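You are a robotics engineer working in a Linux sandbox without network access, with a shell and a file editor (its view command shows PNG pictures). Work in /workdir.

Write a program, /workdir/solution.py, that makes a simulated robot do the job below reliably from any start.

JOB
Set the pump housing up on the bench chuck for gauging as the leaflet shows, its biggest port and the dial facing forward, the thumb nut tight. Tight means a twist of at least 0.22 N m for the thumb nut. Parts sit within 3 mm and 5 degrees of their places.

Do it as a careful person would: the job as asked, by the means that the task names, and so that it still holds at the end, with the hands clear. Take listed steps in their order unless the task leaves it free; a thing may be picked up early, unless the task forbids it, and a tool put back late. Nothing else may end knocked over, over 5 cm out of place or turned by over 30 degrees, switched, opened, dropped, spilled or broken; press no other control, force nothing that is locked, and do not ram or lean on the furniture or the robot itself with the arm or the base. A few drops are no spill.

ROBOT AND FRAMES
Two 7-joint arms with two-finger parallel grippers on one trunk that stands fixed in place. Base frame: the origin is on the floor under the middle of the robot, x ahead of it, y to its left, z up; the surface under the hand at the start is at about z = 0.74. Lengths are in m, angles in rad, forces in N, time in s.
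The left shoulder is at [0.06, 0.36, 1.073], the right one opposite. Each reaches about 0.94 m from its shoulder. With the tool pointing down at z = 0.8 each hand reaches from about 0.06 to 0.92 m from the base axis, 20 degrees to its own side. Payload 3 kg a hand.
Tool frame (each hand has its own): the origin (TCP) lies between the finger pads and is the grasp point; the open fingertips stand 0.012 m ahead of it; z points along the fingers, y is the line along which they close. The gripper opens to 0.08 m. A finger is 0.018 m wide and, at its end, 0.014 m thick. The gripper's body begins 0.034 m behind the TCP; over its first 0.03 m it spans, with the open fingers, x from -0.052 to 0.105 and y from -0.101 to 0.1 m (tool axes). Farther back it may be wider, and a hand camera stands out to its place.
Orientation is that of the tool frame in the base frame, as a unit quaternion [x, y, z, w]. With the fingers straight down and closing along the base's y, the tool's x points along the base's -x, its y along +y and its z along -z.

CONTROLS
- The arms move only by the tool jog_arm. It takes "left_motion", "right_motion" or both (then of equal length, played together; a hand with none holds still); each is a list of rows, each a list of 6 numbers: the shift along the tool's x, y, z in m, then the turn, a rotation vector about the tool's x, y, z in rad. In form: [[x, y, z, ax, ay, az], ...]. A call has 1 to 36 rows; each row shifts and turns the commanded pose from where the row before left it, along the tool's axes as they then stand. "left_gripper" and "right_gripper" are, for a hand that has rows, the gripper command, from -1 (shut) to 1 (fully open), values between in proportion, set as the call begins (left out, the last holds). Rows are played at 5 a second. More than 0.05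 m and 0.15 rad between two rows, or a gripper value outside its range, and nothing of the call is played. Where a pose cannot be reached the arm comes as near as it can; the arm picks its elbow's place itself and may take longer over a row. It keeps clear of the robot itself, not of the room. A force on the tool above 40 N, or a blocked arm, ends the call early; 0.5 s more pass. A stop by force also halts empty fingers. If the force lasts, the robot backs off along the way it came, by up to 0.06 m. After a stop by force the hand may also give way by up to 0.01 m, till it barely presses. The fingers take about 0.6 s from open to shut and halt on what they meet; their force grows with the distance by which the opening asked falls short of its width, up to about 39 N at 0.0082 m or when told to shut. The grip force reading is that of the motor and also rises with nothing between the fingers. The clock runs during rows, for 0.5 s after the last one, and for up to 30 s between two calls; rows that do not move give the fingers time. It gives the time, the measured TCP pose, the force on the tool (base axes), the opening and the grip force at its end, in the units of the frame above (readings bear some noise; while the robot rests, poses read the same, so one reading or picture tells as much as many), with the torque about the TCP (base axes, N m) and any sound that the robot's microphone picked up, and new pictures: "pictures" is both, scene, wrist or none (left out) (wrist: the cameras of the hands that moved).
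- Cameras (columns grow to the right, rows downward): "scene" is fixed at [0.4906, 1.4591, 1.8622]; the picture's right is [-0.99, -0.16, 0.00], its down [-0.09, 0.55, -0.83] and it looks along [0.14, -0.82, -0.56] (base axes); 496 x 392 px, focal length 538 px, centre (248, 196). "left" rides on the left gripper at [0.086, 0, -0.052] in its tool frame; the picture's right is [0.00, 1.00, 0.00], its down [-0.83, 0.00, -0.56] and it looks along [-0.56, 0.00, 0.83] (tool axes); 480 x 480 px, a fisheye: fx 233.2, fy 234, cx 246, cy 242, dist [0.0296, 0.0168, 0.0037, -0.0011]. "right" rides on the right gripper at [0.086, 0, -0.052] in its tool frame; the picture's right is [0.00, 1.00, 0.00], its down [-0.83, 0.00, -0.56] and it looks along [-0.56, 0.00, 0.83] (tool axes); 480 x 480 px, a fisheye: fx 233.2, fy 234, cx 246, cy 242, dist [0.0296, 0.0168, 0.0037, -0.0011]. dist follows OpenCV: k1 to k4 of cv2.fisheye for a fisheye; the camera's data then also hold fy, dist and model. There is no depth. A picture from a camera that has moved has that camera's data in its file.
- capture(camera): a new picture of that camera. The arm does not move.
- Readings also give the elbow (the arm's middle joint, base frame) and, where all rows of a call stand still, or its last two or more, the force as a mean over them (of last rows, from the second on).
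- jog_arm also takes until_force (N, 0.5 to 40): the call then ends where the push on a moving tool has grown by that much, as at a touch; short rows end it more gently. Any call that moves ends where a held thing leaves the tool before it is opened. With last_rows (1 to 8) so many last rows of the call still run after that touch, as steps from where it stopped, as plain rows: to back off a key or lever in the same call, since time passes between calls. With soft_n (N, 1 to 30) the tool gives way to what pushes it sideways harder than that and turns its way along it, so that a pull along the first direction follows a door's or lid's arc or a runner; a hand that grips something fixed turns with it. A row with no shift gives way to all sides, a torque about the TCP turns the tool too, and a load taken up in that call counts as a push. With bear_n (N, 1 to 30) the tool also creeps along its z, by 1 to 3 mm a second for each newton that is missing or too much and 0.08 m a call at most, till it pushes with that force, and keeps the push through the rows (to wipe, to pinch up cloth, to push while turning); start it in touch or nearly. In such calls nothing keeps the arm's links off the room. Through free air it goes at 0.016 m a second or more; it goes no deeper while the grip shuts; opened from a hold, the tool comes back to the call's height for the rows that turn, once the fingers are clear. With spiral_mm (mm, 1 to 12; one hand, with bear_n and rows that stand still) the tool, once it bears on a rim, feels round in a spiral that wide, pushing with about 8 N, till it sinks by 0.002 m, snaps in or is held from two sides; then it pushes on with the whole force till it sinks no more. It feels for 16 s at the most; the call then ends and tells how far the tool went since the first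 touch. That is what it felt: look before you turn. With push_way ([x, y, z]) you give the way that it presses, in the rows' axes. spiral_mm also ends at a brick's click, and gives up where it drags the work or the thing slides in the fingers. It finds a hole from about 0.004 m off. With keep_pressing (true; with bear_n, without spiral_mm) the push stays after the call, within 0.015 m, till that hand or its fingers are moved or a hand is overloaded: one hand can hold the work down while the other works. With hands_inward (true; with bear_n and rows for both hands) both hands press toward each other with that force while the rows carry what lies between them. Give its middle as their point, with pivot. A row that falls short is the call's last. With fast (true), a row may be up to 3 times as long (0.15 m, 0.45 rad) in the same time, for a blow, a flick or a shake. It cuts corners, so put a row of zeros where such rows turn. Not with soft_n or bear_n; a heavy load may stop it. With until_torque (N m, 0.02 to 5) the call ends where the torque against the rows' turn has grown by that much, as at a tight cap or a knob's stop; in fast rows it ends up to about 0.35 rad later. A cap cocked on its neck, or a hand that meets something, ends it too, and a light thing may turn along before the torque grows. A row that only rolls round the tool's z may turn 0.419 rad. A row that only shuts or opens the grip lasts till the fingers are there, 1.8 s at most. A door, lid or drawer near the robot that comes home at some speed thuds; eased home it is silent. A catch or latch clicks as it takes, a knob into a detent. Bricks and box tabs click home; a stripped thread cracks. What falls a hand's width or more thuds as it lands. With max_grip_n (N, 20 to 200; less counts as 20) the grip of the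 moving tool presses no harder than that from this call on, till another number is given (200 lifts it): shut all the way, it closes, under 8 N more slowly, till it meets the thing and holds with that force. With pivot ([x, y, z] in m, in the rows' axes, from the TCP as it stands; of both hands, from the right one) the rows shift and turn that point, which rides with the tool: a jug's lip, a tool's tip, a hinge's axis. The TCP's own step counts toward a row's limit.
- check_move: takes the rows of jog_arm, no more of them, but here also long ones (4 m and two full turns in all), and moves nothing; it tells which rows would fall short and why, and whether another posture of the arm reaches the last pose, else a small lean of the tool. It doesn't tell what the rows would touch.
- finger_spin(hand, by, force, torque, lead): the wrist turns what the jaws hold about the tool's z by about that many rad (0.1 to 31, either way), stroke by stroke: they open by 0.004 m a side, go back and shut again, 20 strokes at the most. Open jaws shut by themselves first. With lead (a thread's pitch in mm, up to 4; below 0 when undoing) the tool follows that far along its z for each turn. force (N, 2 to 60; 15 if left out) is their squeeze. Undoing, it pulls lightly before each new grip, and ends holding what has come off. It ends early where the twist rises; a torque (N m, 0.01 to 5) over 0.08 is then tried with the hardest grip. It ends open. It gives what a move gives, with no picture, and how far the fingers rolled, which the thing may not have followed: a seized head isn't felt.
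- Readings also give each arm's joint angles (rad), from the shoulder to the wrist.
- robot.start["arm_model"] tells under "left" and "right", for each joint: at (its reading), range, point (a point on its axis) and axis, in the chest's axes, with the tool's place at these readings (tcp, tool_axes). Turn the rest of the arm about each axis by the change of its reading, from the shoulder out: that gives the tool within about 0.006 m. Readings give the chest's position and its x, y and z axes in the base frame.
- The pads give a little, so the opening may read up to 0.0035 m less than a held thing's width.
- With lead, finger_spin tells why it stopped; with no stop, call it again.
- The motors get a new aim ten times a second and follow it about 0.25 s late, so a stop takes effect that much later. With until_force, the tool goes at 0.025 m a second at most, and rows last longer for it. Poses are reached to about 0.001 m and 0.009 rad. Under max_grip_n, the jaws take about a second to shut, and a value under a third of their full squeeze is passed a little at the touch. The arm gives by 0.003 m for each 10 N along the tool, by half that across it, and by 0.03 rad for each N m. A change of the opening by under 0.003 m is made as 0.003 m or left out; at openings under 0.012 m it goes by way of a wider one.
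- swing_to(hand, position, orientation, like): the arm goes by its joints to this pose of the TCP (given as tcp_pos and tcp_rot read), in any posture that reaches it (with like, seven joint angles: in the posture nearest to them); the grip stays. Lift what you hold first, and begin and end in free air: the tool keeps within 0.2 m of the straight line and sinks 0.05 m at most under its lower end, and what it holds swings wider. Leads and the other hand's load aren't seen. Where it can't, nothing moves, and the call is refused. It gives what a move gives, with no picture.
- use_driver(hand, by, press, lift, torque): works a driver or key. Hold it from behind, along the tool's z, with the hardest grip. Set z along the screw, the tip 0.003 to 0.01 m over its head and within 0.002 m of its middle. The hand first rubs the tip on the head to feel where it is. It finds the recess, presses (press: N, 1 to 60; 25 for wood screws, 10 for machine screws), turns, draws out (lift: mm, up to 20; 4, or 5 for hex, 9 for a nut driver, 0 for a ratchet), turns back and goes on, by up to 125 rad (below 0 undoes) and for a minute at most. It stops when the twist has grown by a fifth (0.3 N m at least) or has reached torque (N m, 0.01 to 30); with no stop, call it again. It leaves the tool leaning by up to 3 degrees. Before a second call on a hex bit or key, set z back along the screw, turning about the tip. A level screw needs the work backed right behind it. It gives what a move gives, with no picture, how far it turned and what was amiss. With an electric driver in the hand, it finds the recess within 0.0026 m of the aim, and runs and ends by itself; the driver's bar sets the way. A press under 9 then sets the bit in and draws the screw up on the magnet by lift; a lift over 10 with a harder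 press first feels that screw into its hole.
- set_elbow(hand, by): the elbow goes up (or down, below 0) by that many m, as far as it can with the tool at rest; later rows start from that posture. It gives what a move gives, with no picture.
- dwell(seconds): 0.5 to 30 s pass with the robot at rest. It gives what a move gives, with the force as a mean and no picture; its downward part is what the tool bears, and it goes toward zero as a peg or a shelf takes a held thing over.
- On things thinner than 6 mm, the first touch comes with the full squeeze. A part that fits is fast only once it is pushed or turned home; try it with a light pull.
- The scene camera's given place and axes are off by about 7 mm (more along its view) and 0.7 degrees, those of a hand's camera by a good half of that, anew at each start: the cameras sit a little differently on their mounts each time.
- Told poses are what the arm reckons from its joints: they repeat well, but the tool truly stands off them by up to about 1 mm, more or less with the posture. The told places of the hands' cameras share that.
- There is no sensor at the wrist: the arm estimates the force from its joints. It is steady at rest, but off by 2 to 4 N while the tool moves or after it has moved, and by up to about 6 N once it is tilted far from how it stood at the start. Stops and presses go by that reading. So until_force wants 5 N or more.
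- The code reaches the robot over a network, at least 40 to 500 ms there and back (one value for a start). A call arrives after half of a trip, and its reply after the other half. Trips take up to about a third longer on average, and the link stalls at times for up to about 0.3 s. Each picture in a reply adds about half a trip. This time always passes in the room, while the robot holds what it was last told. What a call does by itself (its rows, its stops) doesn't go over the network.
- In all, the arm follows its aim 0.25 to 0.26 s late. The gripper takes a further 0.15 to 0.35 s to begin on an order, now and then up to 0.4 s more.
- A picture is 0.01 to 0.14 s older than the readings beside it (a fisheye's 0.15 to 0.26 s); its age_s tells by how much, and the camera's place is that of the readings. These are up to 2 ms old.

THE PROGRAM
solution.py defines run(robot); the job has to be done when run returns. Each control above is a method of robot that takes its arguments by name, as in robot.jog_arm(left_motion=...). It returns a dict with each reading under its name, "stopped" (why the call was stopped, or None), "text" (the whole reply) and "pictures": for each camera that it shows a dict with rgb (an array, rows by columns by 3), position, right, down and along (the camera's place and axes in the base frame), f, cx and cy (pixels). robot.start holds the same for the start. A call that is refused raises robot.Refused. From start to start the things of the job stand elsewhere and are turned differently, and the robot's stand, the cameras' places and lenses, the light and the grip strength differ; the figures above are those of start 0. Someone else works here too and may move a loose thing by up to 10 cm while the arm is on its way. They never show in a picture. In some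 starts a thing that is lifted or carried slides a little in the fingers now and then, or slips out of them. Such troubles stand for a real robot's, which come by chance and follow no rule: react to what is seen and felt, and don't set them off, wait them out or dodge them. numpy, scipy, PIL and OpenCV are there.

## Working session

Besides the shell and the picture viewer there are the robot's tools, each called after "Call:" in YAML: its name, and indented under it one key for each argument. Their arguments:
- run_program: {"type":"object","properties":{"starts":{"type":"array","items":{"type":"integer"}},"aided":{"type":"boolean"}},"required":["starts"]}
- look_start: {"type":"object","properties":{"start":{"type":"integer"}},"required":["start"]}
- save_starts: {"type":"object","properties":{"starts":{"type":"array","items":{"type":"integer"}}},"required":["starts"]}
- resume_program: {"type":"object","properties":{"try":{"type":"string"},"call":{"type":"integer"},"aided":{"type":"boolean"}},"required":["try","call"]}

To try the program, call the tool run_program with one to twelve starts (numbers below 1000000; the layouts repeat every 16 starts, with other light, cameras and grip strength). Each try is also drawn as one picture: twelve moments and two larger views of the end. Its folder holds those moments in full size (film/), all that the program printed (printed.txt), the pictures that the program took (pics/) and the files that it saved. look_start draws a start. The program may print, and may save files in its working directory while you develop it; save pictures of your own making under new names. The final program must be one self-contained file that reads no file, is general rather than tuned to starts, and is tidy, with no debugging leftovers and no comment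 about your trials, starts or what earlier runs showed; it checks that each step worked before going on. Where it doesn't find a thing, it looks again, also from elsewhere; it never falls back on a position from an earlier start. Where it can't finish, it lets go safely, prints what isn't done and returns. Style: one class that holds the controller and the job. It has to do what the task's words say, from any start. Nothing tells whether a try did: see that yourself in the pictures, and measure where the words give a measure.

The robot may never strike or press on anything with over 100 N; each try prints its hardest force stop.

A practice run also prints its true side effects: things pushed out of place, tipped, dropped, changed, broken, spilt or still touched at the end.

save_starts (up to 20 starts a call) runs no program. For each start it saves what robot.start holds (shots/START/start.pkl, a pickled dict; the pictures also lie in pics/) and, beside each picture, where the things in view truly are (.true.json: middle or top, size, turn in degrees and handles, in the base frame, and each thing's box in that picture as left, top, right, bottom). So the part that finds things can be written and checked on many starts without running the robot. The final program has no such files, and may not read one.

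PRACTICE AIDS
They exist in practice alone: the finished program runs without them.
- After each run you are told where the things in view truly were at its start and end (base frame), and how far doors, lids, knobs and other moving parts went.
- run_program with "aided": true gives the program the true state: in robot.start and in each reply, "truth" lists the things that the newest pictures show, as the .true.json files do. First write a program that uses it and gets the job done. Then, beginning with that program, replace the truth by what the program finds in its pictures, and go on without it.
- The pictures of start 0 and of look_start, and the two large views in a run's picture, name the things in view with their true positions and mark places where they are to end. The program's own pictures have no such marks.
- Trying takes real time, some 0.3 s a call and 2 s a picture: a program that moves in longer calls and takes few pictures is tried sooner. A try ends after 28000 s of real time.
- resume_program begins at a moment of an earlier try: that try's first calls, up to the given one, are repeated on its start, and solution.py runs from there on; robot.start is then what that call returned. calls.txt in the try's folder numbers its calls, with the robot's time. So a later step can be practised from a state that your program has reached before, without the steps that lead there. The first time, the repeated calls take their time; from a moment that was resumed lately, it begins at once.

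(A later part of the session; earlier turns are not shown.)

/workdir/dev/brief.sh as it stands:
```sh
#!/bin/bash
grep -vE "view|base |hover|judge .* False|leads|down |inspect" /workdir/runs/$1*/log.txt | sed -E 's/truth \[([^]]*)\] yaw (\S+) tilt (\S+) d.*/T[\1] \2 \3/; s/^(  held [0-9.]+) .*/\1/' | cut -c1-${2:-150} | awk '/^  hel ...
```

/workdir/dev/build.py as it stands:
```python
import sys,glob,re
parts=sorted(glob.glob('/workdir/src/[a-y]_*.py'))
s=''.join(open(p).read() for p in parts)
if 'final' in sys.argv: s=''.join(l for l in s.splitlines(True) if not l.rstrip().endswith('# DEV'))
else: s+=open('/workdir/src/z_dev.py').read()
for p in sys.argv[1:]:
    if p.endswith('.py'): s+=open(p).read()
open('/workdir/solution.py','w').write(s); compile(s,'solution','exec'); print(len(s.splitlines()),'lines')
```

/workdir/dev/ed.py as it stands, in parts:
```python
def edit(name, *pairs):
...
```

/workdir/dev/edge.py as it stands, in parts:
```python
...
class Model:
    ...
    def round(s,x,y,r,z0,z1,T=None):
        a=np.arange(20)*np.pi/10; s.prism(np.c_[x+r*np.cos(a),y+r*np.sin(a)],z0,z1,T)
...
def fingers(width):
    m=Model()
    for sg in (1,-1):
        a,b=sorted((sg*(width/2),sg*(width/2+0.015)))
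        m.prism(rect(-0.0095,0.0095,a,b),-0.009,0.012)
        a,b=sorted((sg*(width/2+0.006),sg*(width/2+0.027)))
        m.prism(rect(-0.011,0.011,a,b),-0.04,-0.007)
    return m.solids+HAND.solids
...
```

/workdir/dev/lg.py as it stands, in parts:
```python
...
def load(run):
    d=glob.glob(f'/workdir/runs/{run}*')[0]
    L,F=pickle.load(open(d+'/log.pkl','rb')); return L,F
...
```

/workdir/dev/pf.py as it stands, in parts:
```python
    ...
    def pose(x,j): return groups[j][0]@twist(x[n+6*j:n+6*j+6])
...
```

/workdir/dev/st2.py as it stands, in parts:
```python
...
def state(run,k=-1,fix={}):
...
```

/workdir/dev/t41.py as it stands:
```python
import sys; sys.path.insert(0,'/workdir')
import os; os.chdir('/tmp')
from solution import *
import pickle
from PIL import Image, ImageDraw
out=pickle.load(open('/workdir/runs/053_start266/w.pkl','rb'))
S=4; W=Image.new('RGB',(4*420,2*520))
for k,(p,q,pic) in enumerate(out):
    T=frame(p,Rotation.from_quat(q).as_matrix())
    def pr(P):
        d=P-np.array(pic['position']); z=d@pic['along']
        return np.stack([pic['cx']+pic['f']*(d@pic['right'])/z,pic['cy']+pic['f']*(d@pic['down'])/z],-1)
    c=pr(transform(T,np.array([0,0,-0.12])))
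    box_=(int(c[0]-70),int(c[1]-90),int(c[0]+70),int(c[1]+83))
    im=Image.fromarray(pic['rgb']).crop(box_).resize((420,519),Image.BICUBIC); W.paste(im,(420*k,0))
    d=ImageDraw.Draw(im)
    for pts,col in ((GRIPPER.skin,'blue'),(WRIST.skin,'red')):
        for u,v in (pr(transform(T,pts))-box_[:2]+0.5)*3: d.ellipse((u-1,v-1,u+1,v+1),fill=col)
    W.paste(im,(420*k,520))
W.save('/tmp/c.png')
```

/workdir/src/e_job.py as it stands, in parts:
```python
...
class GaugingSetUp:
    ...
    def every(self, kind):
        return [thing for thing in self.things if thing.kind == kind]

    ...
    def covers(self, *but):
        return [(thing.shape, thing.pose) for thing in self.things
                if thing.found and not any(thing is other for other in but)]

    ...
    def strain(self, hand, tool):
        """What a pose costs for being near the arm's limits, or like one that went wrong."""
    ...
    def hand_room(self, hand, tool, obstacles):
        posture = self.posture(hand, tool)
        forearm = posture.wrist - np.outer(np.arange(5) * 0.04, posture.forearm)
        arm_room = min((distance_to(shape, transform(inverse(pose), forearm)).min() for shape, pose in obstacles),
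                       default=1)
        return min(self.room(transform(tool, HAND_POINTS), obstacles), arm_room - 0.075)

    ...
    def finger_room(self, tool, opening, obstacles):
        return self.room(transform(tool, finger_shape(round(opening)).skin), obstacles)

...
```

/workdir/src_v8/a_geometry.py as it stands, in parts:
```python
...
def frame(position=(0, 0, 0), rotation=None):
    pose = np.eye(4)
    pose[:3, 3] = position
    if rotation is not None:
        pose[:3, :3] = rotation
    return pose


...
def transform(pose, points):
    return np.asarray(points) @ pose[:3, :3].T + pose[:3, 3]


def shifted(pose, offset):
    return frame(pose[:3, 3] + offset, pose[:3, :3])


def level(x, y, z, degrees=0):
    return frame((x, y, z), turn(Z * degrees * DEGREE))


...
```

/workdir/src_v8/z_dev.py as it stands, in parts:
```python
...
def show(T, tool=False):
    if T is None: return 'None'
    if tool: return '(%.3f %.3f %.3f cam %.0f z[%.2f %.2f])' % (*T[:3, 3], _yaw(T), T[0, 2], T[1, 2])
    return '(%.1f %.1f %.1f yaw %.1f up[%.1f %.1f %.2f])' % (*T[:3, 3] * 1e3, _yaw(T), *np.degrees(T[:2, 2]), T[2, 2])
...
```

```bash
cd /workdir/dev; python3 build.py; sed -i 's/053_start266/054_start266/; s/(4\*420,2\*520)/(4*420,2*500)/' t41.py; python3 - <<'E'
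s=open('/workdir/dev/t41.py').read()
s=s.replace("box_=(int(c[0]-70),int(c[1]-90),int(c[0]+70),int(c[1]+83))","box_=(int(c[0]-52),int(c[1]-62),int(c[0]+53),int(c[1]+63))")
s=s.replace("resize((420,519),Image.BICUBIC); W.paste(im,(420*k,0))","resize((420,500),Image.BICUBIC)")
s=s.replace("*3:","*4:").replace("W.paste(im,(420*k,520))","W.paste(im,(420*(k%4),500*(k//4)))")
s=s.replace("for pts,col in ((GRIPPER.skin,'blue'),(WRIST.skin,'red')):","for pts,col in ((GRIPPER.skin,'blue'),(WRIST.skin,'red')) if len(sys.argv)>1 else ():")
open('/workdir/dev/t41.py','w').write(s)
E
OMP_NUM_THREADS=1 python3 t41.py
```

```text
1864 lines
```

View /tmp/c.png

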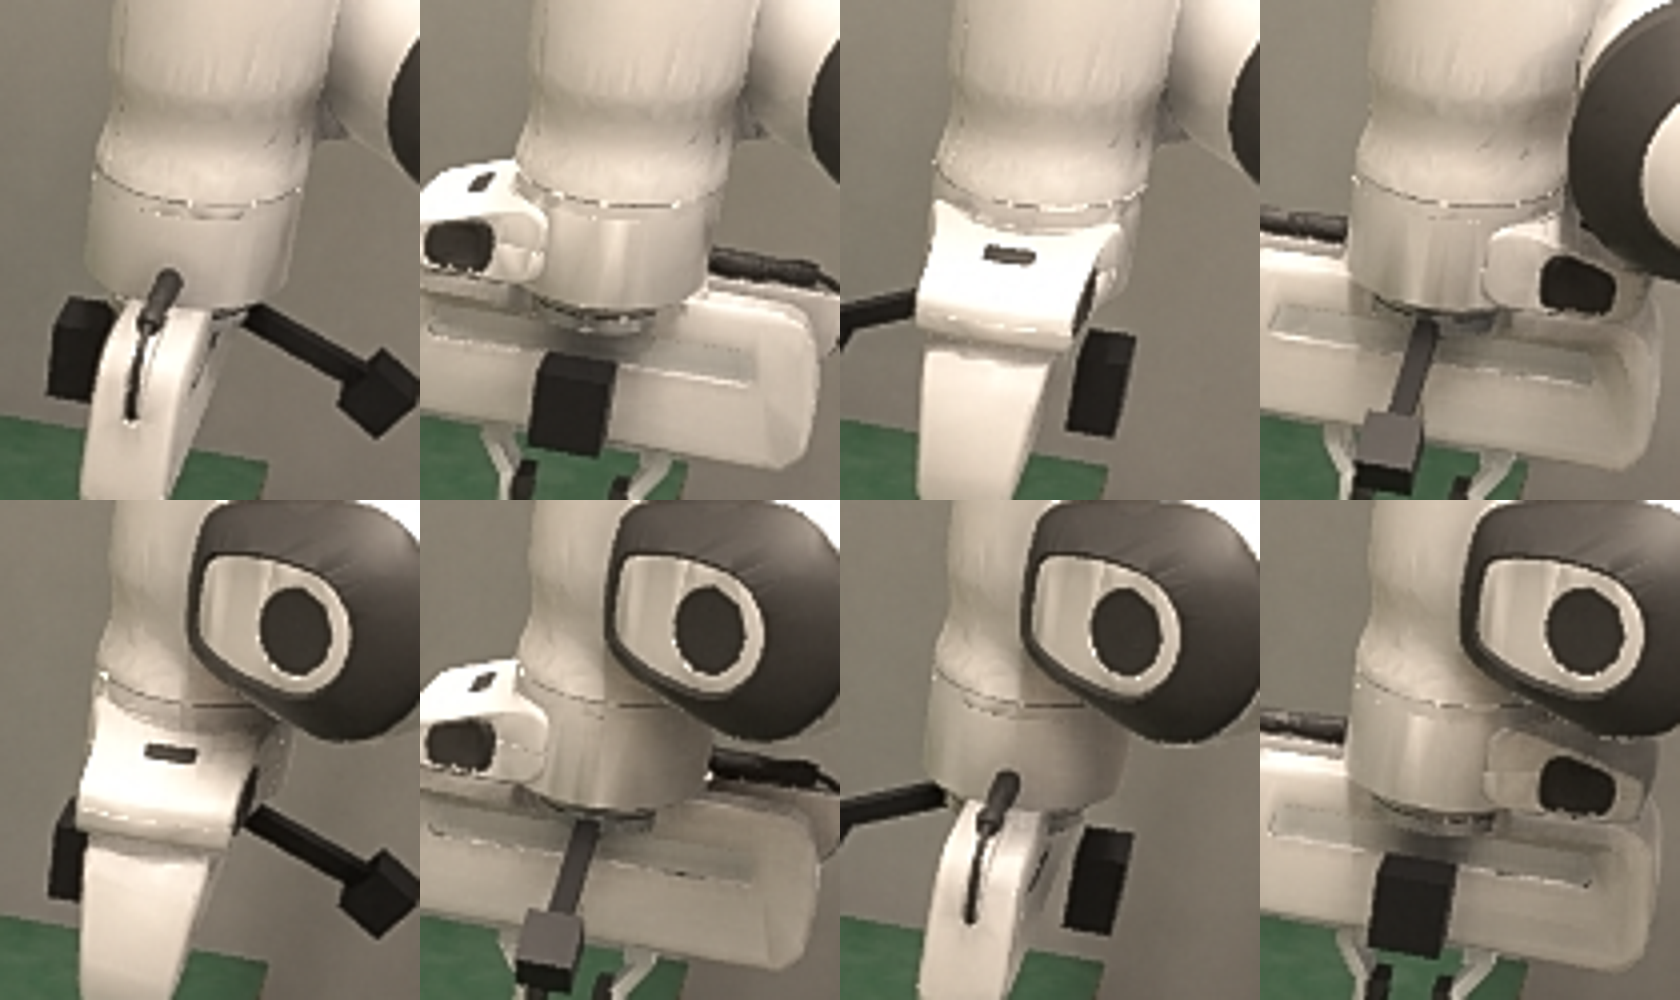

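```bash
cd /workdir/dev; export OMP_NUM_THREADS=1; grep -n "HAND_POINTS\|HAND_HULL\|WRIST" ../src/*.py; cat ed.py; cat t3.py | head -60; (timeout 500 python3 t3.py 0 16 p > /tmp/before.txt 2>&1); tail -5 /tmp/before.txt | cut -c1-200
```

```text
../src/b_models.py:142:WRIST = make_shape([box(70, 107, -15, 15, -82, -43), cylinder((25, 0, -92), (75, 0, -72), 7, 6),
../src/b_models.py:145:HAND_POINTS = np.vstack([GRIPPER.skin, WRIST.skin])
../src/b_models.py:146:HAND_HULL = np.vstack([HAND_POINTS[ConvexHull(HAND_POINTS).vertices], box(-9.5, 9.5, -14, 14, -8, 12) * MM])
../src/d_grasps.py:58:                                              cost=cost + 0.03 * (back - backs[0]), hull=transform(pose, HAND_HULL)))
../src/e_job.py:191:        return min(self.room(transform(tool, HAND_POINTS), obstacles), arm_room - 0.075)
def edit(name, *pairs):
    p=f'/workdir/src/{name}.py'; s=open(p).read()
    for old,new in zip(pairs[::2],pairs[1::2]):
        if isinstance(old,tuple):
            assert s.count(old[0])==1,(old[0],s.count(old[0])); i=s.index(old[0]); j=s.index(old[1],i); s=s[:i]+new+s[j:]
        else:
            assert s.count(old)==1,(old,s.count(old)); s=s.replace(old,new)
    open(p,'w').write(s)
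# offline: fixtures from start pictures + planner feasibility on truth
import sys,time,pickle,json,glob
exec(''.join(open(p).read() for p in sorted(glob.glob('/workdir/src/[a-y]_*.py'))))
np.set_printoptions(suppress=True,precision=3,linewidth=200)
OUT=[]; OUTLINE=np.array([[-1,0,0.51],[1,0,-1.2],[0,1,-0.7],[0,-1,-0.68]])
def log(*a): OUT.append(' '.join(str(round(x,2) if isinstance(x,float) else x) for x in a))
def _yaw(T): return np.degrees(np.arctan2(T[1,0],T[0,0]))
def show(T,tool=False):
    if T is None: return 'None'
    if tool: return '(%.2f %.2f cam %.0f z[%.2f %.2f])'%(*T[:2,3],_yaw(T),T[0,2],T[1,2])
    return '(%.0f %.0f %.0f yaw %.0f)'%(*T[:3,3]*1e3,_yaw(T))
def job_for(s):
    d=pickle.load(open(f'/workdir/shots/{s}/start.pkl','rb'))
    return GaugingSetUp(SimpleNamespace(start=d))
def truth_of(s):
    T={}
    for c in ('scene','left','right'):
        for t in json.load(open(f'/workdir/shots/{s}/pics/000_{c}.true.json'))['things']: T[(t['name'],*t['centre'])]=t
    return list(T.values())
OFF={'jaw':180,'housing':102.2,'disc':0,'arm':180,'dial':90,'nut':0,'rest':90}
def set_truth(job,s):
    job.the('chuck').pose=level(0.76,0.02,0.74)
    for t in truth_of(s):
        k=[k for k,n in NAMES.items() if n==t['name']]
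        if not k or k[0] not in OFF: continue
        k=k[0]; th=[x for x in job.every(k) if not x.found]
        if not th: continue
        P=lying(k,Z,0.74,[t['yaw']+OFF[k]])[0]; c=transform(P,SHAPES[k].centre)
        th[0].pose=shifted(P,(t['centre']-c)*(1,1,0)); th[0].found=True
    r=job.the('rest'); d=job.the('dial').pose
    r.pose=frame((*d[:2,3],0.74),d[:3,:3]); r.found=True
    job.outline=OUTLINE
if __name__=='__main__':
  for s in range(int(sys.argv[1]),int(sys.argv[2])):
    job=job_for(s); job.learn_bench_tone(); OUT.clear(); t0=time.time()
    job.find_fixtures([job.view_of(h,job.robot.start['pictures'][h]) for h in HANDS])
    line_=' '.join(OUT)
    if len(sys.argv)>3:
        set_truth(job,s)
        for kind in ORDER:
            try:
                plan,direct=job.choose(kind)
            except RuntimeError as e:
                line_+=f' | {kind} FAIL'; break
            job.hand=plan.hand; th=plan.thing
            line_+=f' | {kind[:3]} {plan.hand[0]} {plan.cost:.1f}'+('' if direct else ' INDIRECT')
            th.pose=plan.goal if direct else job.seats(kind)[0]; th.seated=True
    print(s,line_,'%.0fs'%(time.time()-t0),flush=True)
11 chuck 0.81 (764 17 738 yaw -0) leaflet 0.95 (962 156 740 yaw 6) | jaw l 0.5 | jaw l 0.6 | jaw l 2.4 INDIRECT | hou l 0.6 | dis r 0.6 | arm r 1.2 | nut r 0.5 | dia r 1.6 13s
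12 chuck 0.83 (764 11 733 yaw -0) leaflet 0.87 (902 214 740 yaw -2) | jaw l 0.8 | jaw l 0.9 | jaw l 1.9 INDIRECT | hou l 0.6 | dis r 0.6 | arm r 0.6 | nut r 0.7 | dia r 1.0 11s
13 chuck 0.81 (763 17 736 yaw -1) leaflet 0.94 (932 226 740 yaw -13) | jaw l 0.6 | jaw l 0.6 | jaw l 1.3 | hou l 0.6 | dis r 0.6 | arm r 2.1 | nut r 0.4 | dia r 0.6 9s
14 chuck 0.79 (758 18 740 yaw -1) leaflet 0.92 (967 158 740 yaw 2) | jaw l 0.6 | jaw l 1.1 | jaw l 2.2 | hou l 0.6 | dis r 0.6 | arm r 0.6 | nut r 0.4 | dia r 1.1 10s
15 chuck 0.77 (758 21 739 yaw 0) leaflet 0.92 (955 91 740 yaw -17) | jaw l 1.1 | jaw l 1.6 | jaw l 1.4 INDIRECT | hou l 0.7 | dis r 0.6 | arm r 2.2 | nut r 0.6 | dia r 0.5 12s
```

```bash
cd /workdir/dev; export OMP_NUM_THREADS=1; python3 - <<'E'
from ed import edit
edit('b_models', """HAND_POINTS = np.vstack([GRIPPER.skin, WRIST.skin])
HAND_HULL = np.vstack([HAND_POINTS[ConvexHull(HAND_POINTS).vertices], box(-9.5, 9.5, -14, 14, -8, 12) * MM])
""", """LEFT_HAND = np.vstack([GRIPPER.skin, WRIST.skin])
# The right wrist has its handle on the other side of the fingers.
HAND_POINTS = dict(left=LEFT_HAND, right=LEFT_HAND * (1, -1, 1))
HAND_HULL = np.vstack([LEFT_HAND[ConvexHull(LEFT_HAND).vertices], box(-9.5, 9.5, -14, 14, -8, 12) * MM])
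""")
edit('e_job','transform(tool, HAND_POINTS)','transform(tool, HAND_POINTS[hand])')
s=open('t41.py').read()
s=s.replace("((GRIPPER.skin,'blue'),(WRIST.skin,'red'))","((HAND_POINTS['right' if k<4 else 'left'],'red'),)")
open('t41.py','w').write(s)
E
python3 build.py; python3 t41.py o; (timeout 500 python3 t3.py 0 16 p > /tmp/after.txt 2>&1); diff <(sed 's/ [0-9]*s$//; s/chuck.*leaflet[^|]*//' /tmp/before.txt) <(sed 's/ [0-9]*s$//; s/chuck.*leaflet[^|]*//' /tmp/after.txt)
```

```text
1866 lines
2c2
< 1 | jaw l 0.5 | jaw l 1.0 | jaw l 2.2 INDIRECT | hou l 1.1 | dis r 0.6 | arm r 1.3 | nut r 0.9 | dia r 0.9
---
> 1 | jaw l 0.5 | jaw l 1.0 | jaw l 2.2 INDIRECT | hou l 1.1 | dis r 0.6 | arm r 1.2 | nut r 0.9 | dia r 0.9
4c4
< 3 | jaw l 0.5 | jaw l 0.6 | jaw l 0.9 | hou l 0.5 | dis r 0.6 | arm r 2.1 | nut r 0.9 | dia r 1.1
---
> 3 | jaw l 0.5 | jaw l 0.6 | jaw l 0.9 | hou l 0.5 | dis r 0.6 | arm r 2.0 | nut r 0.9 | dia r 1.1
6c6
< 5 | jaw l 0.6 | jaw l 0.8 | jaw l 0.9 | hou l 0.5 | dis r 0.6 | arm r 2.3 | nut r 0.5 | dia r 0.5
---
> 5 | jaw l 0.6 | jaw l 0.8 | jaw l 0.9 | hou l 0.5 | dis r 0.6 | arm r 2.4 | nut r 0.5 | dia r 0.5
8c8
< 7 | jaw l 0.6 | jaw l 1.1 | jaw l 2.0 INDIRECT | hou l 0.6 | dis r 0.6 | arm r 2.1 | nut r 1.0 | dia r 0.5
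---
> 7 | jaw l 0.6 | jaw l 1.1 | jaw l 2.0 INDIRECT | hou l 0.6 | dis r 0.6 | arm r 2.0 | nut r 1.0 | dia r 0.5
```

View /tmp/c.png

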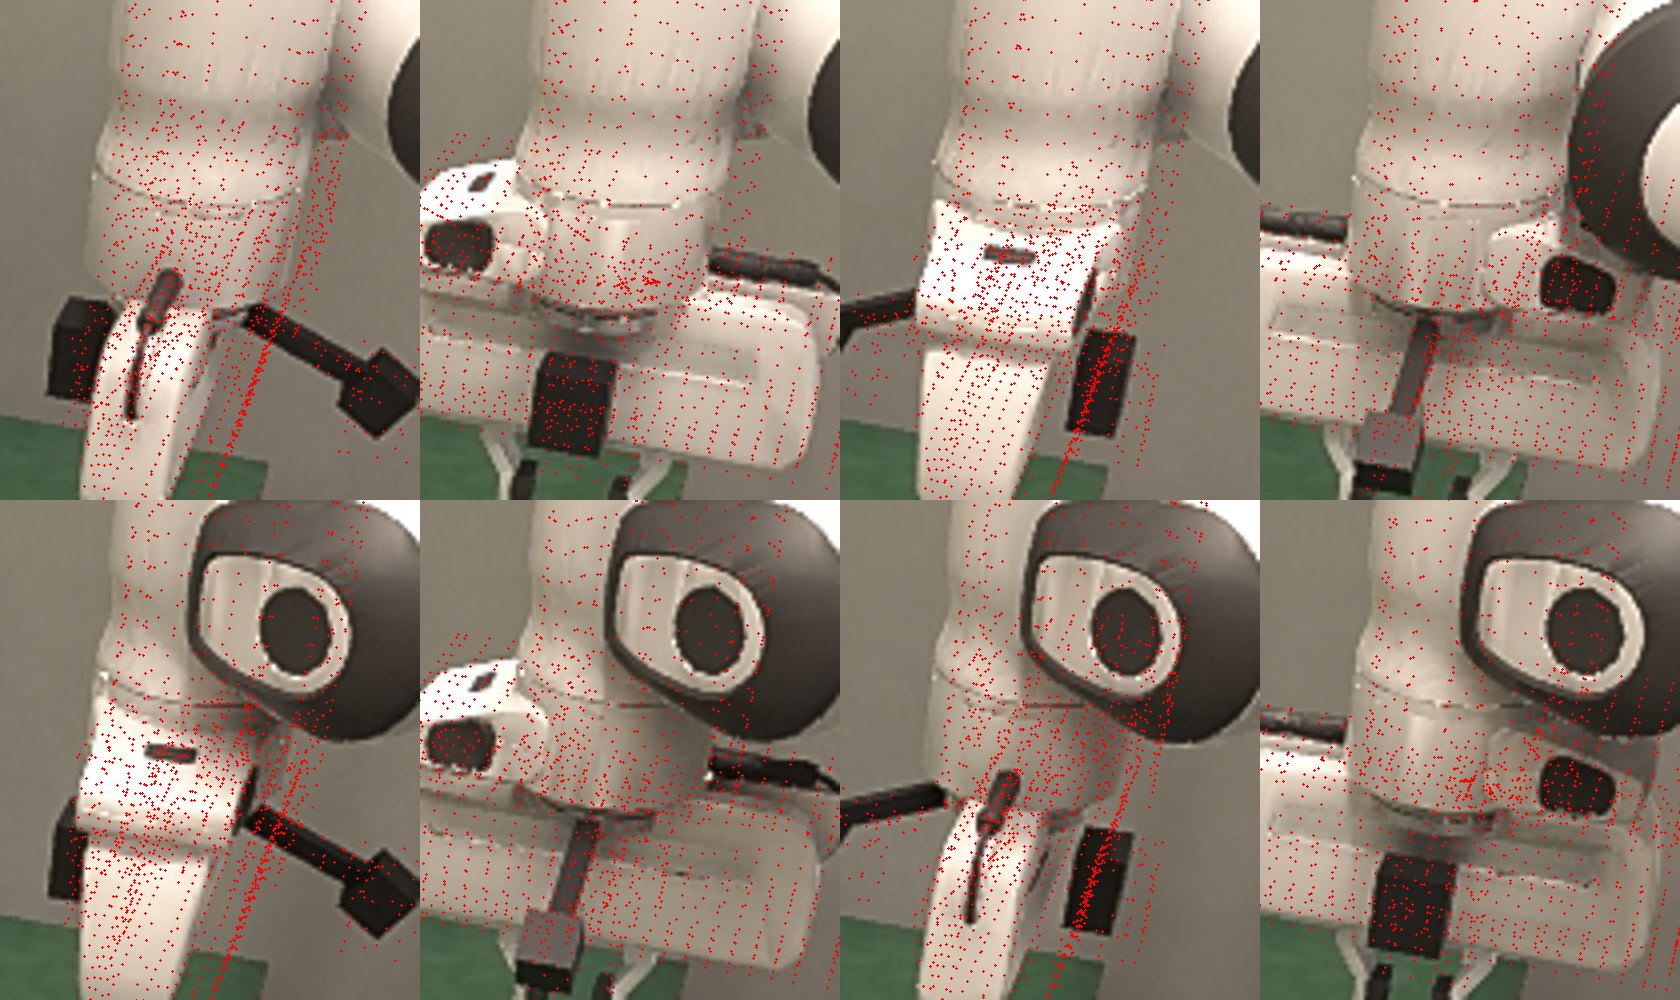

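```bash
cd /workdir/dev; ./brief.sh 051_start262 200 | sed -n 1,60p; grep -n -B8 -A10 "travel failed" ../runs/051_start260/log.txt | cut -c1-240
```

```text
chuck 0.744 (760.3 13.1 743.9 yaw 0.2 up[-0.2 0.6 1.00])
leaflet 0.896 (854.7 52.2 740.5 yaw 0.4 up[0.1 -0.1 1.00])
calibrated right 6 [ 0.37  2.88 -0.66 -2.82  0.09 -7.87] (759.8 20.1 738.8 yaw -0.0 up[0.1 -0.0 1.00]) 0.762
calibrated left 6 [ 2.51 -1.9   2.27  0.17  6.07  8.49] (760.0 19.9 739.8 yaw -0.2 up[-0.1 0.1 1.00]) 0.816
  found leaflet 0.94 (855.9 54.8 741.9 yaw 0.4 up[0.3 -0.2 1.00]) 
  found housing 0.76 (812.3 393.1 739.6 yaw 21.7 up[-0.1 -0.3 1.00]) 
  found disc 0.9 (636.4 -132.7 739.6 yaw -0.1 up[0.0 0.1 1.00]) 
  found arm 0.72 (741.3 -287.8 738.8 yaw 105.6 up[-0.2 0.0 1.00]) 
  found dial 0.61 (824.5 -288.3 822.6 yaw 16.7 up[-0.1 0.0 1.00]) 
  found rest 0.89 (823.8 -288.2 739.8 yaw 16.5 up[-0.1 0.0 1.00]) 
  found jaw 0.8 (655.3 225.0 740.9 yaw 71.6 up[0.1 -0.0 1.00]) 
  found jaw 0.79 (780.1 146.6 740.1 yaw 91.5 up[-0.1 -0.0 1.00]) 
  found jaw 0.79 (607.4 184.9 739.8 yaw 95.6 up[0.0 0.0 1.00]) 
  found nut 0.8 (742.2 -355.5 738.4 yaw -0.0 up[-0.0 -0.0 1.00]) 
PLAN jaw left True 0.48 pick (0.657 0.231 0.758 cam -108 z[-0.06 -0.16]) place (0.775 0.047 0.831 cam 60 z[0.09 0.15]) t 68.5
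  ... a0.86 a0.86
 gripped 20.8 43.2 [-0.11 -0.27 0.27 | 0.2 -0.2 0.5]
  ... 0.76 0.72 0.72
  press {} [0.11 -0.87 0.32 | -0.3 0.2 0.0] [-1.4, 2.7, 8.8]
  released 0.79 0.0 (778.6 51.8 813.5 yaw -120.2 up[0.5 -0.2 1.00])
  judge jaw True [0.06 -0.20 0.26 | 0.2 0.5 0.1] 
PLAN jaw left True 0.89 pick (0.607 0.188 0.757 cam 96 z[-0.03 0.34]) place (0.726 0.020 0.830 cam -0 z[0.34 -0.00]) t 134.4
  ... a0.77 a0.7
 gripped 20.8 43.0 [0.10 0.37 -0.08 | -0.3 0.1 -0.1]
  ... 0.65 0.73 0.79
  press {} [0.27 0.07 0.43 | -0.0 0.0 0.0] [1.1, 4.3, 6.7]
  released 0.73 0.0 (722.3 19.9 813.6 yaw 0.6 up[1.4 -0.0 1.00])
  judge jaw True [-0.65 -0.25 0.41 | 0.1 1.5 0.9] 
  LOST jaw fallen False
SETBACK the fingers cannot get at the top jaw t 167.4
  found jaw 0.77 (779.7 146.5 740.4 yaw 91.3 up[-0.1 0.0 1.00]) 
  LOST jaw fallen False
SETBACK the fingers cannot get at the top jaw t 176.9
  found jaw 0.69 (779.3 146.1 739.5 yaw 91.9 up[-0.1 0.0 1.00]) 
  LOST jaw fallen False
SETBACK the fingers cannot get at the top jaw t 182.6
  found jaw 0.69 (779.3 146.3 739.7 yaw 92.3 up[-0.1 0.0 1.00]) 
PLAN jaw left True 3.08 pick (0.779 0.161 0.757 cam 92 z[0.00 -0.00]) place (0.771 0.001 0.831 cam 120 z[0.00 -0.00]) t 189.0
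  ... a0.77 a0.74
 gripped 20.6 43.0 [-0.36 -0.43 0.09 | 0.1 -0.0 -0.1]
  ... 0.62 0.68 0.7
  press {} [-0.10 0.14 -0.50 | -0.1 -0.2 -0.0] [-2.8, 1.0, 9.3]
  released 0.62 0.0 (778.9 -12.4 814.2 yaw 119.9 up[-0.4 0.7 1.00])
  judge jaw True [0.59 -0.28 0.88 | -0.7 -0.4 0.1] 
PLAN housing left True 0.56 pick (0.829 0.431 0.818 cam 157 z[0.16 -0.06]) place (0.790 0.050 0.908 cam 135 z[0.12 -0.12]) t 219.8
  ... a0.79 a0.77
 gripped 11.8 43.1 [-0.05 0.36 0.29 | -0.2 0.3 -0.0]
  ... 0.73
   slid 0.15 -> 0.76 [-3.13 1.81 8.28 | -1.1 -2.8 -1.6]
  ... 0.76 0.77
  press {} [-0.36 -0.21 0.69 | -0.1 -0.1 0.0] [2.9, -0.1, -1.5]
  released 0.82 0.0 (760.4 20.3 830.4 yaw -0.2 up[-0.0 -0.0 1.00])
  judge housing True [0.47 0.30 0.84 | 0.1 0.1 0.1] 
PLAN disc right True 0.56 pick (0.636 -0.133 0.800 cam -0 z[0.34 -0.00]) place (0.760 0.020 0.924 cam -30 z[0.30 -0.17]) t 255.2
  ... a0.82 a0.81
 gripped 23.7 43.5 [0.44 -0.55 0.42 | -0.2 -0.3 0.1]
   slid 0.57 -> 0.65 [0.56 0.16 -0.96 | -0.1 -1.3 -0.0]
  ... 0.65
   slid 0.72 -> 0.79 [1.39 0.60 -0.85 | -0.3 -0.8 -0.1]
  ... 0.79 0.71
43-      view 14 call 33
44- approach 0.86 (684.9 173.9 740.4 yaw 99.8 up[0.0 0.0 1.00]) 
45-      view 15 call 35
46- approach 0.89 (684.9 174.2 740.3 yaw 99.5 up[-0.0 0.0 1.00]) 
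47- gripped 20.7 27.9 [0.45 -0.44 0.29 | 0.0 0.1 0.1]
48-  LOST jaw fallen True
49-SETBACK the top jaw slipped out of the fingers t 130.2
50-   stopped: stopped in row 1 (left hand): the held thing left the tool; the commanded pose is now the measured o
51:   travel failed True (0.679 0.186 0.990 cam 110 z[-0.12 0.32]) (0.684 0.180 0.786 cam -82 z[0.02 -0.17]) [0.288, 0.709, -0.023, 1.84, 0.34, 0.55, 1.695]
52-      view 16 call 44
53-   leads jaw 0.00/0.75 0.00/0.78 0.00/0.75 0.00/0.75 0.00/0.67
54-      view 17 call 46
55-   leads jaw 0.58/0.78 0.80/0.86 0.58/0.64 0.38/0.43
56-  found jaw 0.8 (684.7 176.0 739.2 yaw 93.9 up[-0.0 0.0 1.00]) 
57-  judge jaw False [-38.21 155.66 -73.89 | 0.1 -0.1 93.7] 
58-PLAN jaw left True 0.5 pick (0.684 0.182 0.757 cam -86 z[0.01 -0.17]) place (0.775 0.047 0.830 cam 60 z[0.08 0.15]) t 155.3
59-      view 18 call 49
60- approach 0.88 (685.4 176.7 739.2 yaw 94.2 up[-0.0 -0.0 1.00]) 
61-      view 19 call 51
```

```bash
cd /workdir/dev; export OMP_NUM_THREADS=1; cat st2.py; cat > t42.py <<'E'
from st2 import *
run='051_start262'
L,F=load(run)
job=state(run,27)
print([(t.kind,t.found,t.seated,show(t.pose)) for t in job.things if t.kind in('jaw','leaflet')])
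th=[t for t in job.every('jaw') if not t.seated][0]; th.found=True
if th.pose is None: th.pose=level(0.7797,0.1465,0.7398,91.5)
obs=job.covers(th)
rows=[]
for g in ALL_GRASPS['jaw']:
    tool=th.pose@g.pose
    if tool[2,2]>-0.15: continue
    way=[tool@frame(Z*-b) for b in np.linspace(0,STAND_OFF,4)]
    f=min(job.finger_room(a,g.opening,obs) for a in way)
    b=min(job.hand_room('left',a,obs) for a in (tool,way[2],shifted(tool,Z*.03)))
    wi=min(job.hand_room('left',shifted(way[-1],Z*u),obs) for u in (0,.03,.06,.09))
    rows.append((min(f-0.0015,b-NARROW,wi-NARROW),f,b,wi,job.strain('left',tool),show(tool,True),g.width,g.cost))
for r in sorted(rows,key=lambda r:-r[0])[:15]: print(np.round(np.array(r[:4])*1e3,1),r[4:])
E
python3 t42.py
```

```text
from lg import *
def state(run,k=-1,fix={}):
    L,F=load(run); e=L[k]; job=job_for(int(run.split('start')[1])%16)
    for kind,P in e['things']:
        th=[t for t in job.every(kind) if not t.found][0]; th.pose=P.copy(); th.found=True
    job.bench=job.the('chuck').pose[2,3]; job.hand=e['hand']; job.nut_tight=True
    for kind in ORDER:
        for t in job.every(kind):
            if t.found and not t.seated and kind==job.next_kind():
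                if np.linalg.norm(job.misfit(t,job.seats(kind))[1])<3: t.seated=True
    job.outline=OUTLINE
    return job
def why(job,hand,thing,g,pose,rise):
    tool=pose@g.pose; raised=shifted(tool,Z*rise*MM); ob=job.covers(thing); backed=tool@frame(Z*-0.025)
    if tool[2,2]>-0.15: return 'up'
    p=job.posture(hand,tool); q=job.posture(hand,raised)
    if min(p.spare_reach,q.spare_reach)<0.008: return 'reach'
    if min(p.spare_roll,q.spare_roll)<0.04: return 'roll'
    if min(p.bend,q.bend)<0.15: return 'bend'
    if min(job.finger_room(a,g.opening,ob) for a in (tool,backed))<0.0015: return 'finger'
    if min(job.hand_room(hand,a,ob) for a in (tool,backed,raised))<0.004: return 'body'
    return 'ok'
def census(job,thing,grasps,pose,rise):
    import collections
    return {h:dict(collections.Counter(why(job,h,thing,g,pose,rise) for g in grasps)) for h in HANDS}
if __name__=='__main__':
    job=state('016_start38')
    th=[t for t in job.every('jaw') if not t.seated and t.pose[2,3]<0.76][0]
    for t in job.every('jaw'):
        if t is not th and not t.seated: t.pose=job.misfit(t,job.seats('jaw'))[0]; t.seated=True
    print(show(th.pose),[t.seated for t in job.every('jaw')],len(GRASPS['jaw']),len(job.spots))
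    print('pick',census(job,th,GRASPS['jaw'],th.pose,30)); print('seat',census(job,th,GRASPS['jaw'],job.seats('jaw')[0],20))
    job=state('016_start45'); th=job.the('nut'); th.pose=shifted(lying('nut',-Z,job.bench,[0])[0],(0.5174,-0.326,0)); th.found=True
    G=ALL_GRASPS['nut']; print('nut',len(G),census(job,th,G,th.pose,30))
    print(sorted({round(np.degrees(np.arccos(-g.pose[2,2]))) for g in G}))
    print(sorted({round(np.degrees(np.arccos(-(th.pose@g.pose)[2,2]))) for g in G if why(job,'right',th,g,th.pose,30)=='ok'}))
    for goals in job.layings(th): print(len(goals),show(goals[0]),goals[0][2,:3],job.plan([th],G,goals,20) is not None)
    job=state('016_start37'); th=[t for t in job.every('jaw') if not t.found][0]
    th.pose=shifted(lying('jaw',Y,job.bench,[0])[0],(0,0,0)); 
    for up in (Y,-Y):
      for d in range(0,360,3):
        P=lying('jaw',up,job.bench,[d])[0]
        if abs((_y:=np.degrees(np.arctan2(P[1,0],P[0,0])))+99)<1.5 and P[0,2]<0: th.pose=shifted(P,(0.65,0.075,0))
    th.found=True; print(show(th.pose),th.pose[:3,2])
    G=ALL_GRASPS['jaw']; print('jaw',len(G),census(job,th,G,th.pose,30))
    for goals in job.layings(th): print(len(goals),show(goals[0]),goals[0][2,:3],job.plan([th],G,goals,20) is not None)
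[('leaflet', True, False, '(856 55 742 yaw 0)'), ('jaw', True, True, '(779 52 813 yaw -120)'), ('jaw', True, True, '(723 20 813 yaw -0)'), ('jaw', False, False, 'None')]
[-0.5  1.   9.4 10.3] (0.0, '(0.78 0.14 cam 92 z[0.17 0.00])', 22, 0.5)
[-0.5  1.  17.1 19.8] (0.0, '(0.78 0.15 cam 92 z[0.17 0.00])', 22, 0.5)
[-0.5  1.  17.3 28.8] (0.0, '(0.78 0.16 cam 92 z[0.17 0.00])', 22, 0.5)
[-2.1 -0.6 14.9 23.7] (0.0, '(0.78 0.14 cam 90 z[0.18 -0.17])', 22, 0.5)
[-2.1 -0.6  9.   9.2] (0.0, '(0.78 0.15 cam 93 z[0.17 0.18])', 22, 0.5)
[-2.1 -0.6 15.1 42.1] (np.float64(0.009960755097455865), '(0.78 0.15 cam 90 z[0.18 -0.17])', 22, 0.5)
[-2.1 -0.6 11.8 16.6] (0.0, '(0.78 0.16 cam 93 z[0.17 0.18])', 22, 0.5)
[-2.1 -0.6 15.3 43. ] (np.float64(0.021071627614750565), '(0.78 0.17 cam 90 z[0.18 -0.17])', 22, 0.5)
[-2.8  6.   1.2 22.6] (0.0, '(0.78 0.16 cam 92 z[0.00 0.00])', 20.6, 0.12)
[-3.   6.   1.  21.1] (0.0, '(0.78 0.15 cam 92 z[0.00 0.00])', 20.6, 0.12)
[-3.1  5.5  0.9 22.3] (0.0, '(0.78 0.16 cam 92 z[0.00 0.00])', 20.6, 0.49)
[-3.1  5.5  0.9 22.3] (0.0, '(0.78 0.16 cam 92 z[0.00 0.00])', 20.6, 0.7899999999999999)
[-3.2  6.   0.8  9.3] (0.0, '(0.78 0.14 cam 92 z[0.00 0.00])', 20.6, 0.12)
[-3.3  5.5  0.7 20.3] (0.0, '(0.78 0.15 cam 92 z[0.00 0.00])', 20.6, 0.09)
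[-3.3  5.5  0.7 20.3] (0.0, '(0.78 0.15 cam 92 z[0.00 0.00])', 20.6, 0.39)
```

```bash
cd /workdir/dev; cat t11.py; nproc; diff ../src_v8/e_job.py ../src/e_job.py
```

```text
# Monte-Carlo: can a fallen part be recovered?  t11.py kind seed count
from t5 import *
def cases(kind,seed,count):
    rng=np.random.default_rng(seed); jobs={}
    for n in range(count):
        s=int(rng.integers(16))
        if s not in jobs: jobs[s]=prepared(s,kind)
        job=jobs[s]; th=job.the(kind)
        ups=UPS[kind][kind=='dial':]
        up=ups[rng.integers(len(ups))]; yaw=rng.uniform(0,360)
        while True:
            p=np.r_[rng.normal(dict(jaw=(0.67,0.17),housing=(0.72,0.22),disc=(0.68,-0.08)).get(kind,(0.77,-0.17)),0.1 if kind in ("nut","dial") else 0.07),0]; P=shifted(lying(kind,up,0.74,[yaw])[0],p)
            if p[0]>0.52 and job.room(transform(P,th.shape.skin)+Z*0.002,job.covers(th))>0.0005: break
        th.pose=P; th.found=True
        yield n,s,job,th,up
if __name__=='__main__':
  kind=sys.argv[1]; bad=0; t00=time.time(); only=eval(sys.argv[4]) if len(sys.argv)>4 else None; fails=[]
  for n,s,job,th,up in cases(kind,int(sys.argv[2]),int(sys.argv[3])):
    if only and n not in only: continue
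    P=th.pose; t0=time.time(); out=chain(job,th)
    if out[-1]!='OK' or 'x' in out or only:
        bad+=out[-1]!='OK'; fails+=[n]*(out[-1]!='OK')
        near=sorted((round(distance_to(t.shape,transform(inverse(t.pose)@P,th.shape.skin)).min()*1e3),t.kind) for t in job.things if t is not th and t.found)[:2]
        print(n,s,np.round(up,1),show(P),'rest',show(job.the('rest').pose),near,' '.join(out),'%.0fs'%(time.time()-t0),flush=True)
  print(n+1,'cases',bad,'bad',fails,'%.0fs'%(time.time()-t00))
2
124c124
<                 thing.pose = seat
---
>                 thing.pose, self.slack = seat, 0.0
191c191
<         return min(self.room(transform(tool, HAND_POINTS), obstacles), arm_room - 0.075)
---
>         return min(self.room(transform(tool, HAND_POINTS[hand]), obstacles), arm_room - 0.075)
380d379
<         self.set_opening(80)
385,386c384,388
<                     and self.leeway(tool) > 0.02):
<                 return self.look() if self.travel(tool) else None
---
>                     and min(self.leeway(tool), self.finger_room(tool, 80, self.covers())) > 0.02):
>                 if not self.travel(tool):
>                     break
>                 self.set_opening(80)
>                 return self.look()
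602c604,605
<         """What it costs to have the part in this grasp at a pose and to raise it from there."""
---
>         """What it costs to have the part in this grasp at a pose and to raise it from there.
>         The hand may come nearer to other things than usual by slack."""
611,613c614,616
<         obstacles, slack = self.covers(thing), slack + self.slack
<         backed = tool @ frame(Z * -0.025)
<         if any(self.finger_room(at, grasp.opening, obstacles) < 0.0015 - slack for at in (tool, backed)):
---
>         obstacles = self.covers(thing)
>         way_out = [tool @ frame(Z * -back) for back in np.linspace(0, STAND_OFF, 4)]
>         if any(self.finger_room(at, grasp.opening, obstacles) < 0.0015 - slack for at in way_out):
615,616c618,619
<         body = min(self.hand_room(hand, at, obstacles) for at in (tool, backed, raised))
<         way_in = (shifted(tool @ frame(Z * -STAND_OFF), Z * up) for up in (0, 0.03, 0.06, 0.09))
---
>         body = min(self.hand_room(hand, at, obstacles) for at in (tool, way_out[2], raised))
>         way_in = (shifted(way_out[-1], Z * up) for up in (0, 0.03, 0.06, 0.09))
646c649
<             first = option.cost + self.pose_cost(*holding, option.start, 30, lowest - option.cost)
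---
>             first = option.cost + self.pose_cost(*holding, option.start, 30, lowest - option.cost, self.slack)
762c765
<         self.set_opening(grasp.opening)
---
>         self.set_opening(min(grasp.opening, self.opening()))
768a772
>             self.set_opening(grasp.opening)
804c808,809
<         self.glide(self.drawn_in(self.tool() @ frame(Z * -STAND_OFF)))
---
>         if not self.glide(self.drawn_in(self.tool() @ frame(Z * -STAND_OFF)), until_force=12):
>             self.glide(self.drawn_in(shifted(self.tool(), Z * STAND_OFF)), until_force=12)
988c993
<             require(attempts[kind] < 10 + 3 * ORDER.count(kind), f'the {NAMES[kind]} could not be fitted')
---
>             require(attempts[kind] < 13 + 3 * ORDER.count(kind), f'the {NAMES[kind]} could not be fitted')
```

```bash
cd /workdir/dev; export OMP_NUM_THREADS=1; for r in 040_start214 042_start230; do grep -E "PLAN jaw|SETBACK" ../runs/$r/log.txt | cut -c1-170; done; cat t5.py | head -50; cat /tmp/after.txt | sed 's/chuck.*leaflet/L/' | cut -c1-170
```

```text
PLAN jaw left True 0.5 pick (0.657 0.231 0.758 cam -108 z[-0.06 -0.17]) place (0.775 0.047 0.830 cam 60 z[0.09 0.15]) t 67.3
PLAN jaw left True 0.87 pick (0.606 0.187 0.756 cam 96 z[-0.03 0.34]) place (0.726 0.020 0.830 cam -0 z[0.34 0.00]) t 130.4
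SETBACK the fingers cannot get at the top jaw t 159.7
PLAN jaw left False 2.89 pick (0.778 0.164 0.757 cam 91 z[0.17 0.00]) place (0.622 0.258 0.757 cam 180 z[0.00 0.17]) t 169.2
PLAN jaw left True 1.83 pick (0.633 0.260 0.759 cam 180 z[0.17 -0.00]) place (0.775 -0.007 0.830 cam 120 z[0.09 -0.15]) t 204.8
PLAN jaw left True 0.51 pick (0.657 0.231 0.757 cam -108 z[-0.05 -0.17]) place (0.776 0.047 0.831 cam 60 z[0.09 0.15]) t 73.8
PLAN jaw left True 0.86 pick (0.607 0.187 0.757 cam 96 z[-0.03 0.34]) place (0.726 0.020 0.830 cam 0 z[0.34 0.00]) t 140.5
SETBACK the fingers cannot get at the top jaw t 173.6
PLAN jaw left False 2.77 pick (0.777 0.165 0.758 cam 92 z[0.17 0.00]) place (0.622 0.258 0.757 cam 180 z[0.00 0.17]) t 184.6
SETBACK something has been moved t 195.9
PLAN jaw left False 3.38 pick (0.787 0.213 0.758 cam -95 z[0.17 -0.02]) place (0.648 0.258 0.757 cam -0 z[0.00 0.17]) t 200.7
PLAN jaw left True 1.86 pick (0.633 0.262 0.758 cam 179 z[0.18 -0.00]) place (0.776 -0.007 0.831 cam 120 z[0.09 -0.15]) t 259.8
# feasibility of resting states
from st2 import *
def prepared(s,kind,n=0):
    job=job_for(s); job.learn_bench_tone(); job.find_fixtures([job.view_of(h,job.robot.start['pictures'][h]) for h in HANDS]); set_truth(job,s); job.nut_tight=True
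    for k in ORDER[:ORDER.index(kind)+n]:
        th=[t for t in job.every(k) if not t.seated][0]; th.pose=job.seats(k)[0]; th.seated=True
    return job
def chain(job,th):
    moved=[]; out=[]; start=th.pose; job.slack=0; others=[t for t in job.every(th.kind) if t is not th and not t.seated]
    for t in others: t.seated=True; t.hide=True
    for _ in range(9):
        try: p,direct=job.choose(th.kind)
        except RuntimeError:
            th.found=True; out.append('x')
            if out[-4:]==['x']*4: break
            continue
        out.append('%s%.1f'%(p.hand[0],p.cost))
        if direct: out.append('OK'); break
        if p.thing is not th:
            moved.append((p.thing,p.thing.pose)); p.thing.pose=settled(p.thing.kind,p.goal,job.bench); out.append('ASIDE-%s%s'%(p.thing.kind,show(p.thing.pose))); continue
        th.pose=settled(th.kind,p.goal,job.bench); out.append(str(th.pose[2,:3].round(1)).replace(' ','')+('t' if gap(th.pose,p.goal)[1]>0.2 else ''))
    th.pose=start
    for t,P in moved[::-1]: t.pose=P
    for t in others: t.seated=False
    return out
if __name__=='__main__':
  for kind in sys.argv[1:]:
    job=prepared(0,kind); th=job.the(kind); c=transform(th.pose,th.shape.centre)*(1,1,0)
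    if kind=='dial': c=np.array([0.68,-0.25,0])
    for up in UPS[kind][1:]:
        for yaw in (10,130):
            th.pose=shifted(lying(kind,up,0.74,[yaw])[0],c); t0=time.time()
            print(kind,np.round(up,1),yaw,' '.join(chain(job,th)),'%.0fs'%(time.time()-t0),flush=True)
0 L 0.92 (974 210 740 yaw -12) | jaw l 0.5 | jaw l 1.1 | jaw l 1.8 | hou l 1.0 | dis r 0.6 | arm r 1.2 | nut r 0.4 | dia r 0.9 9s
1 L 0.92 (894 69 740 yaw 0) | jaw l 0.5 | jaw l 1.0 | jaw l 2.2 INDIRECT | hou l 1.1 | dis r 0.6 | arm r 1.2 | nut r 0.9 | dia r 0.9 11s
2 L 0.92 (943 107 740 yaw 13) | jaw l 0.5 | jaw l 0.9 | jaw l 1.5 | hou l 1.1 | dis r 0.6 | arm r 0.7 | nut r 0.4 | dia r 0.7 8s
3 L 0.91 (921 38 740 yaw 8) | jaw l 0.5 | jaw l 0.6 | jaw l 0.9 | hou l 0.5 | dis r 0.6 | arm r 2.0 | nut r 0.9 | dia r 1.1 8s
4 L 0.88 (961 229 741 yaw -19) | jaw l 0.5 | jaw l 0.7 | jaw l 1.4 | hou l 0.6 | dis r 0.6 | arm r 0.7 | nut r 0.4 | dia r 0.7 7s
5 L 0.87 (979 196 740 yaw 5) | jaw l 0.6 | jaw l 0.8 | jaw l 0.9 | hou l 0.5 | dis r 0.6 | arm r 2.4 | nut r 0.5 | dia r 0.5 8s
6 L 0.91 (860 54 740 yaw 1) | jaw l 0.5 | jaw l 0.9 | jaw l 1.5 | hou l 0.6 | dis r 0.6 | arm r 1.6 | nut r 0.4 | dia r 1.0 8s
7 L 0.88 (905 37 740 yaw 19) | jaw l 0.6 | jaw l 1.1 | jaw l 2.0 INDIRECT | hou l 0.6 | dis r 0.6 | arm r 2.0 | nut r 1.0 | dia r 0.5 11s
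8 L 0.92 (992 194 740 yaw -7) | jaw l 0.7 | jaw l 0.9 | jaw l 1.7 | hou l 0.6 | dis l 0.6 | arm r 0.9 | nut r 0.4 | dia r 1.0 10s
9 L 0.89 (975 145 740 yaw -0) | jaw l 0.5 | jaw l 0.7 | jaw l 1.0 | hou l 0.6 | dis r 0.6 | arm r 2.1 | nut r 0.7 | dia r 0.9 8s
10 L 0.94 (974 113 741 yaw 4) | jaw l 0.5 | jaw l 0.7 | jaw l 0.9 | hou l 0.5 | dis r 0.6 | arm r 0.6 | nut r 0.4 | dia r 2.0 8s
11 L 0.95 (962 156 740 yaw 6) | jaw l 0.5 | jaw l 0.6 | jaw l 2.4 INDIRECT | hou l 0.6 | dis r 0.6 | arm r 1.2 | nut r 0.5 | dia r 1.6 12s
12 L 0.87 (902 214 740 yaw -2) | jaw l 0.8 | jaw l 0.9 | jaw l 1.9 INDIRECT | hou l 0.6 | dis r 0.6 | arm r 0.6 | nut r 0.7 | dia r 1.0 10s
13 L 0.94 (932 226 740 yaw -13) | jaw l 0.6 | jaw l 0.6 | jaw l 1.3 | hou l 0.6 | dis r 0.6 | arm r 2.1 | nut r 0.4 | dia r 0.6 9s
14 L 0.92 (967 158 740 yaw 2) | jaw l 0.6 | jaw l 1.1 | jaw l 2.2 | hou l 0.6 | dis r 0.6 | arm r 0.6 | nut r 0.4 | dia r 1.1 8s
15 L 0.92 (955 91 740 yaw -17) | jaw l 1.1 | jaw l 1.6 | jaw l 1.4 INDIRECT | hou l 0.7 | dis r 0.6 | arm r 2.2 | nut r 0.6 | dia r 0.5 10s
```

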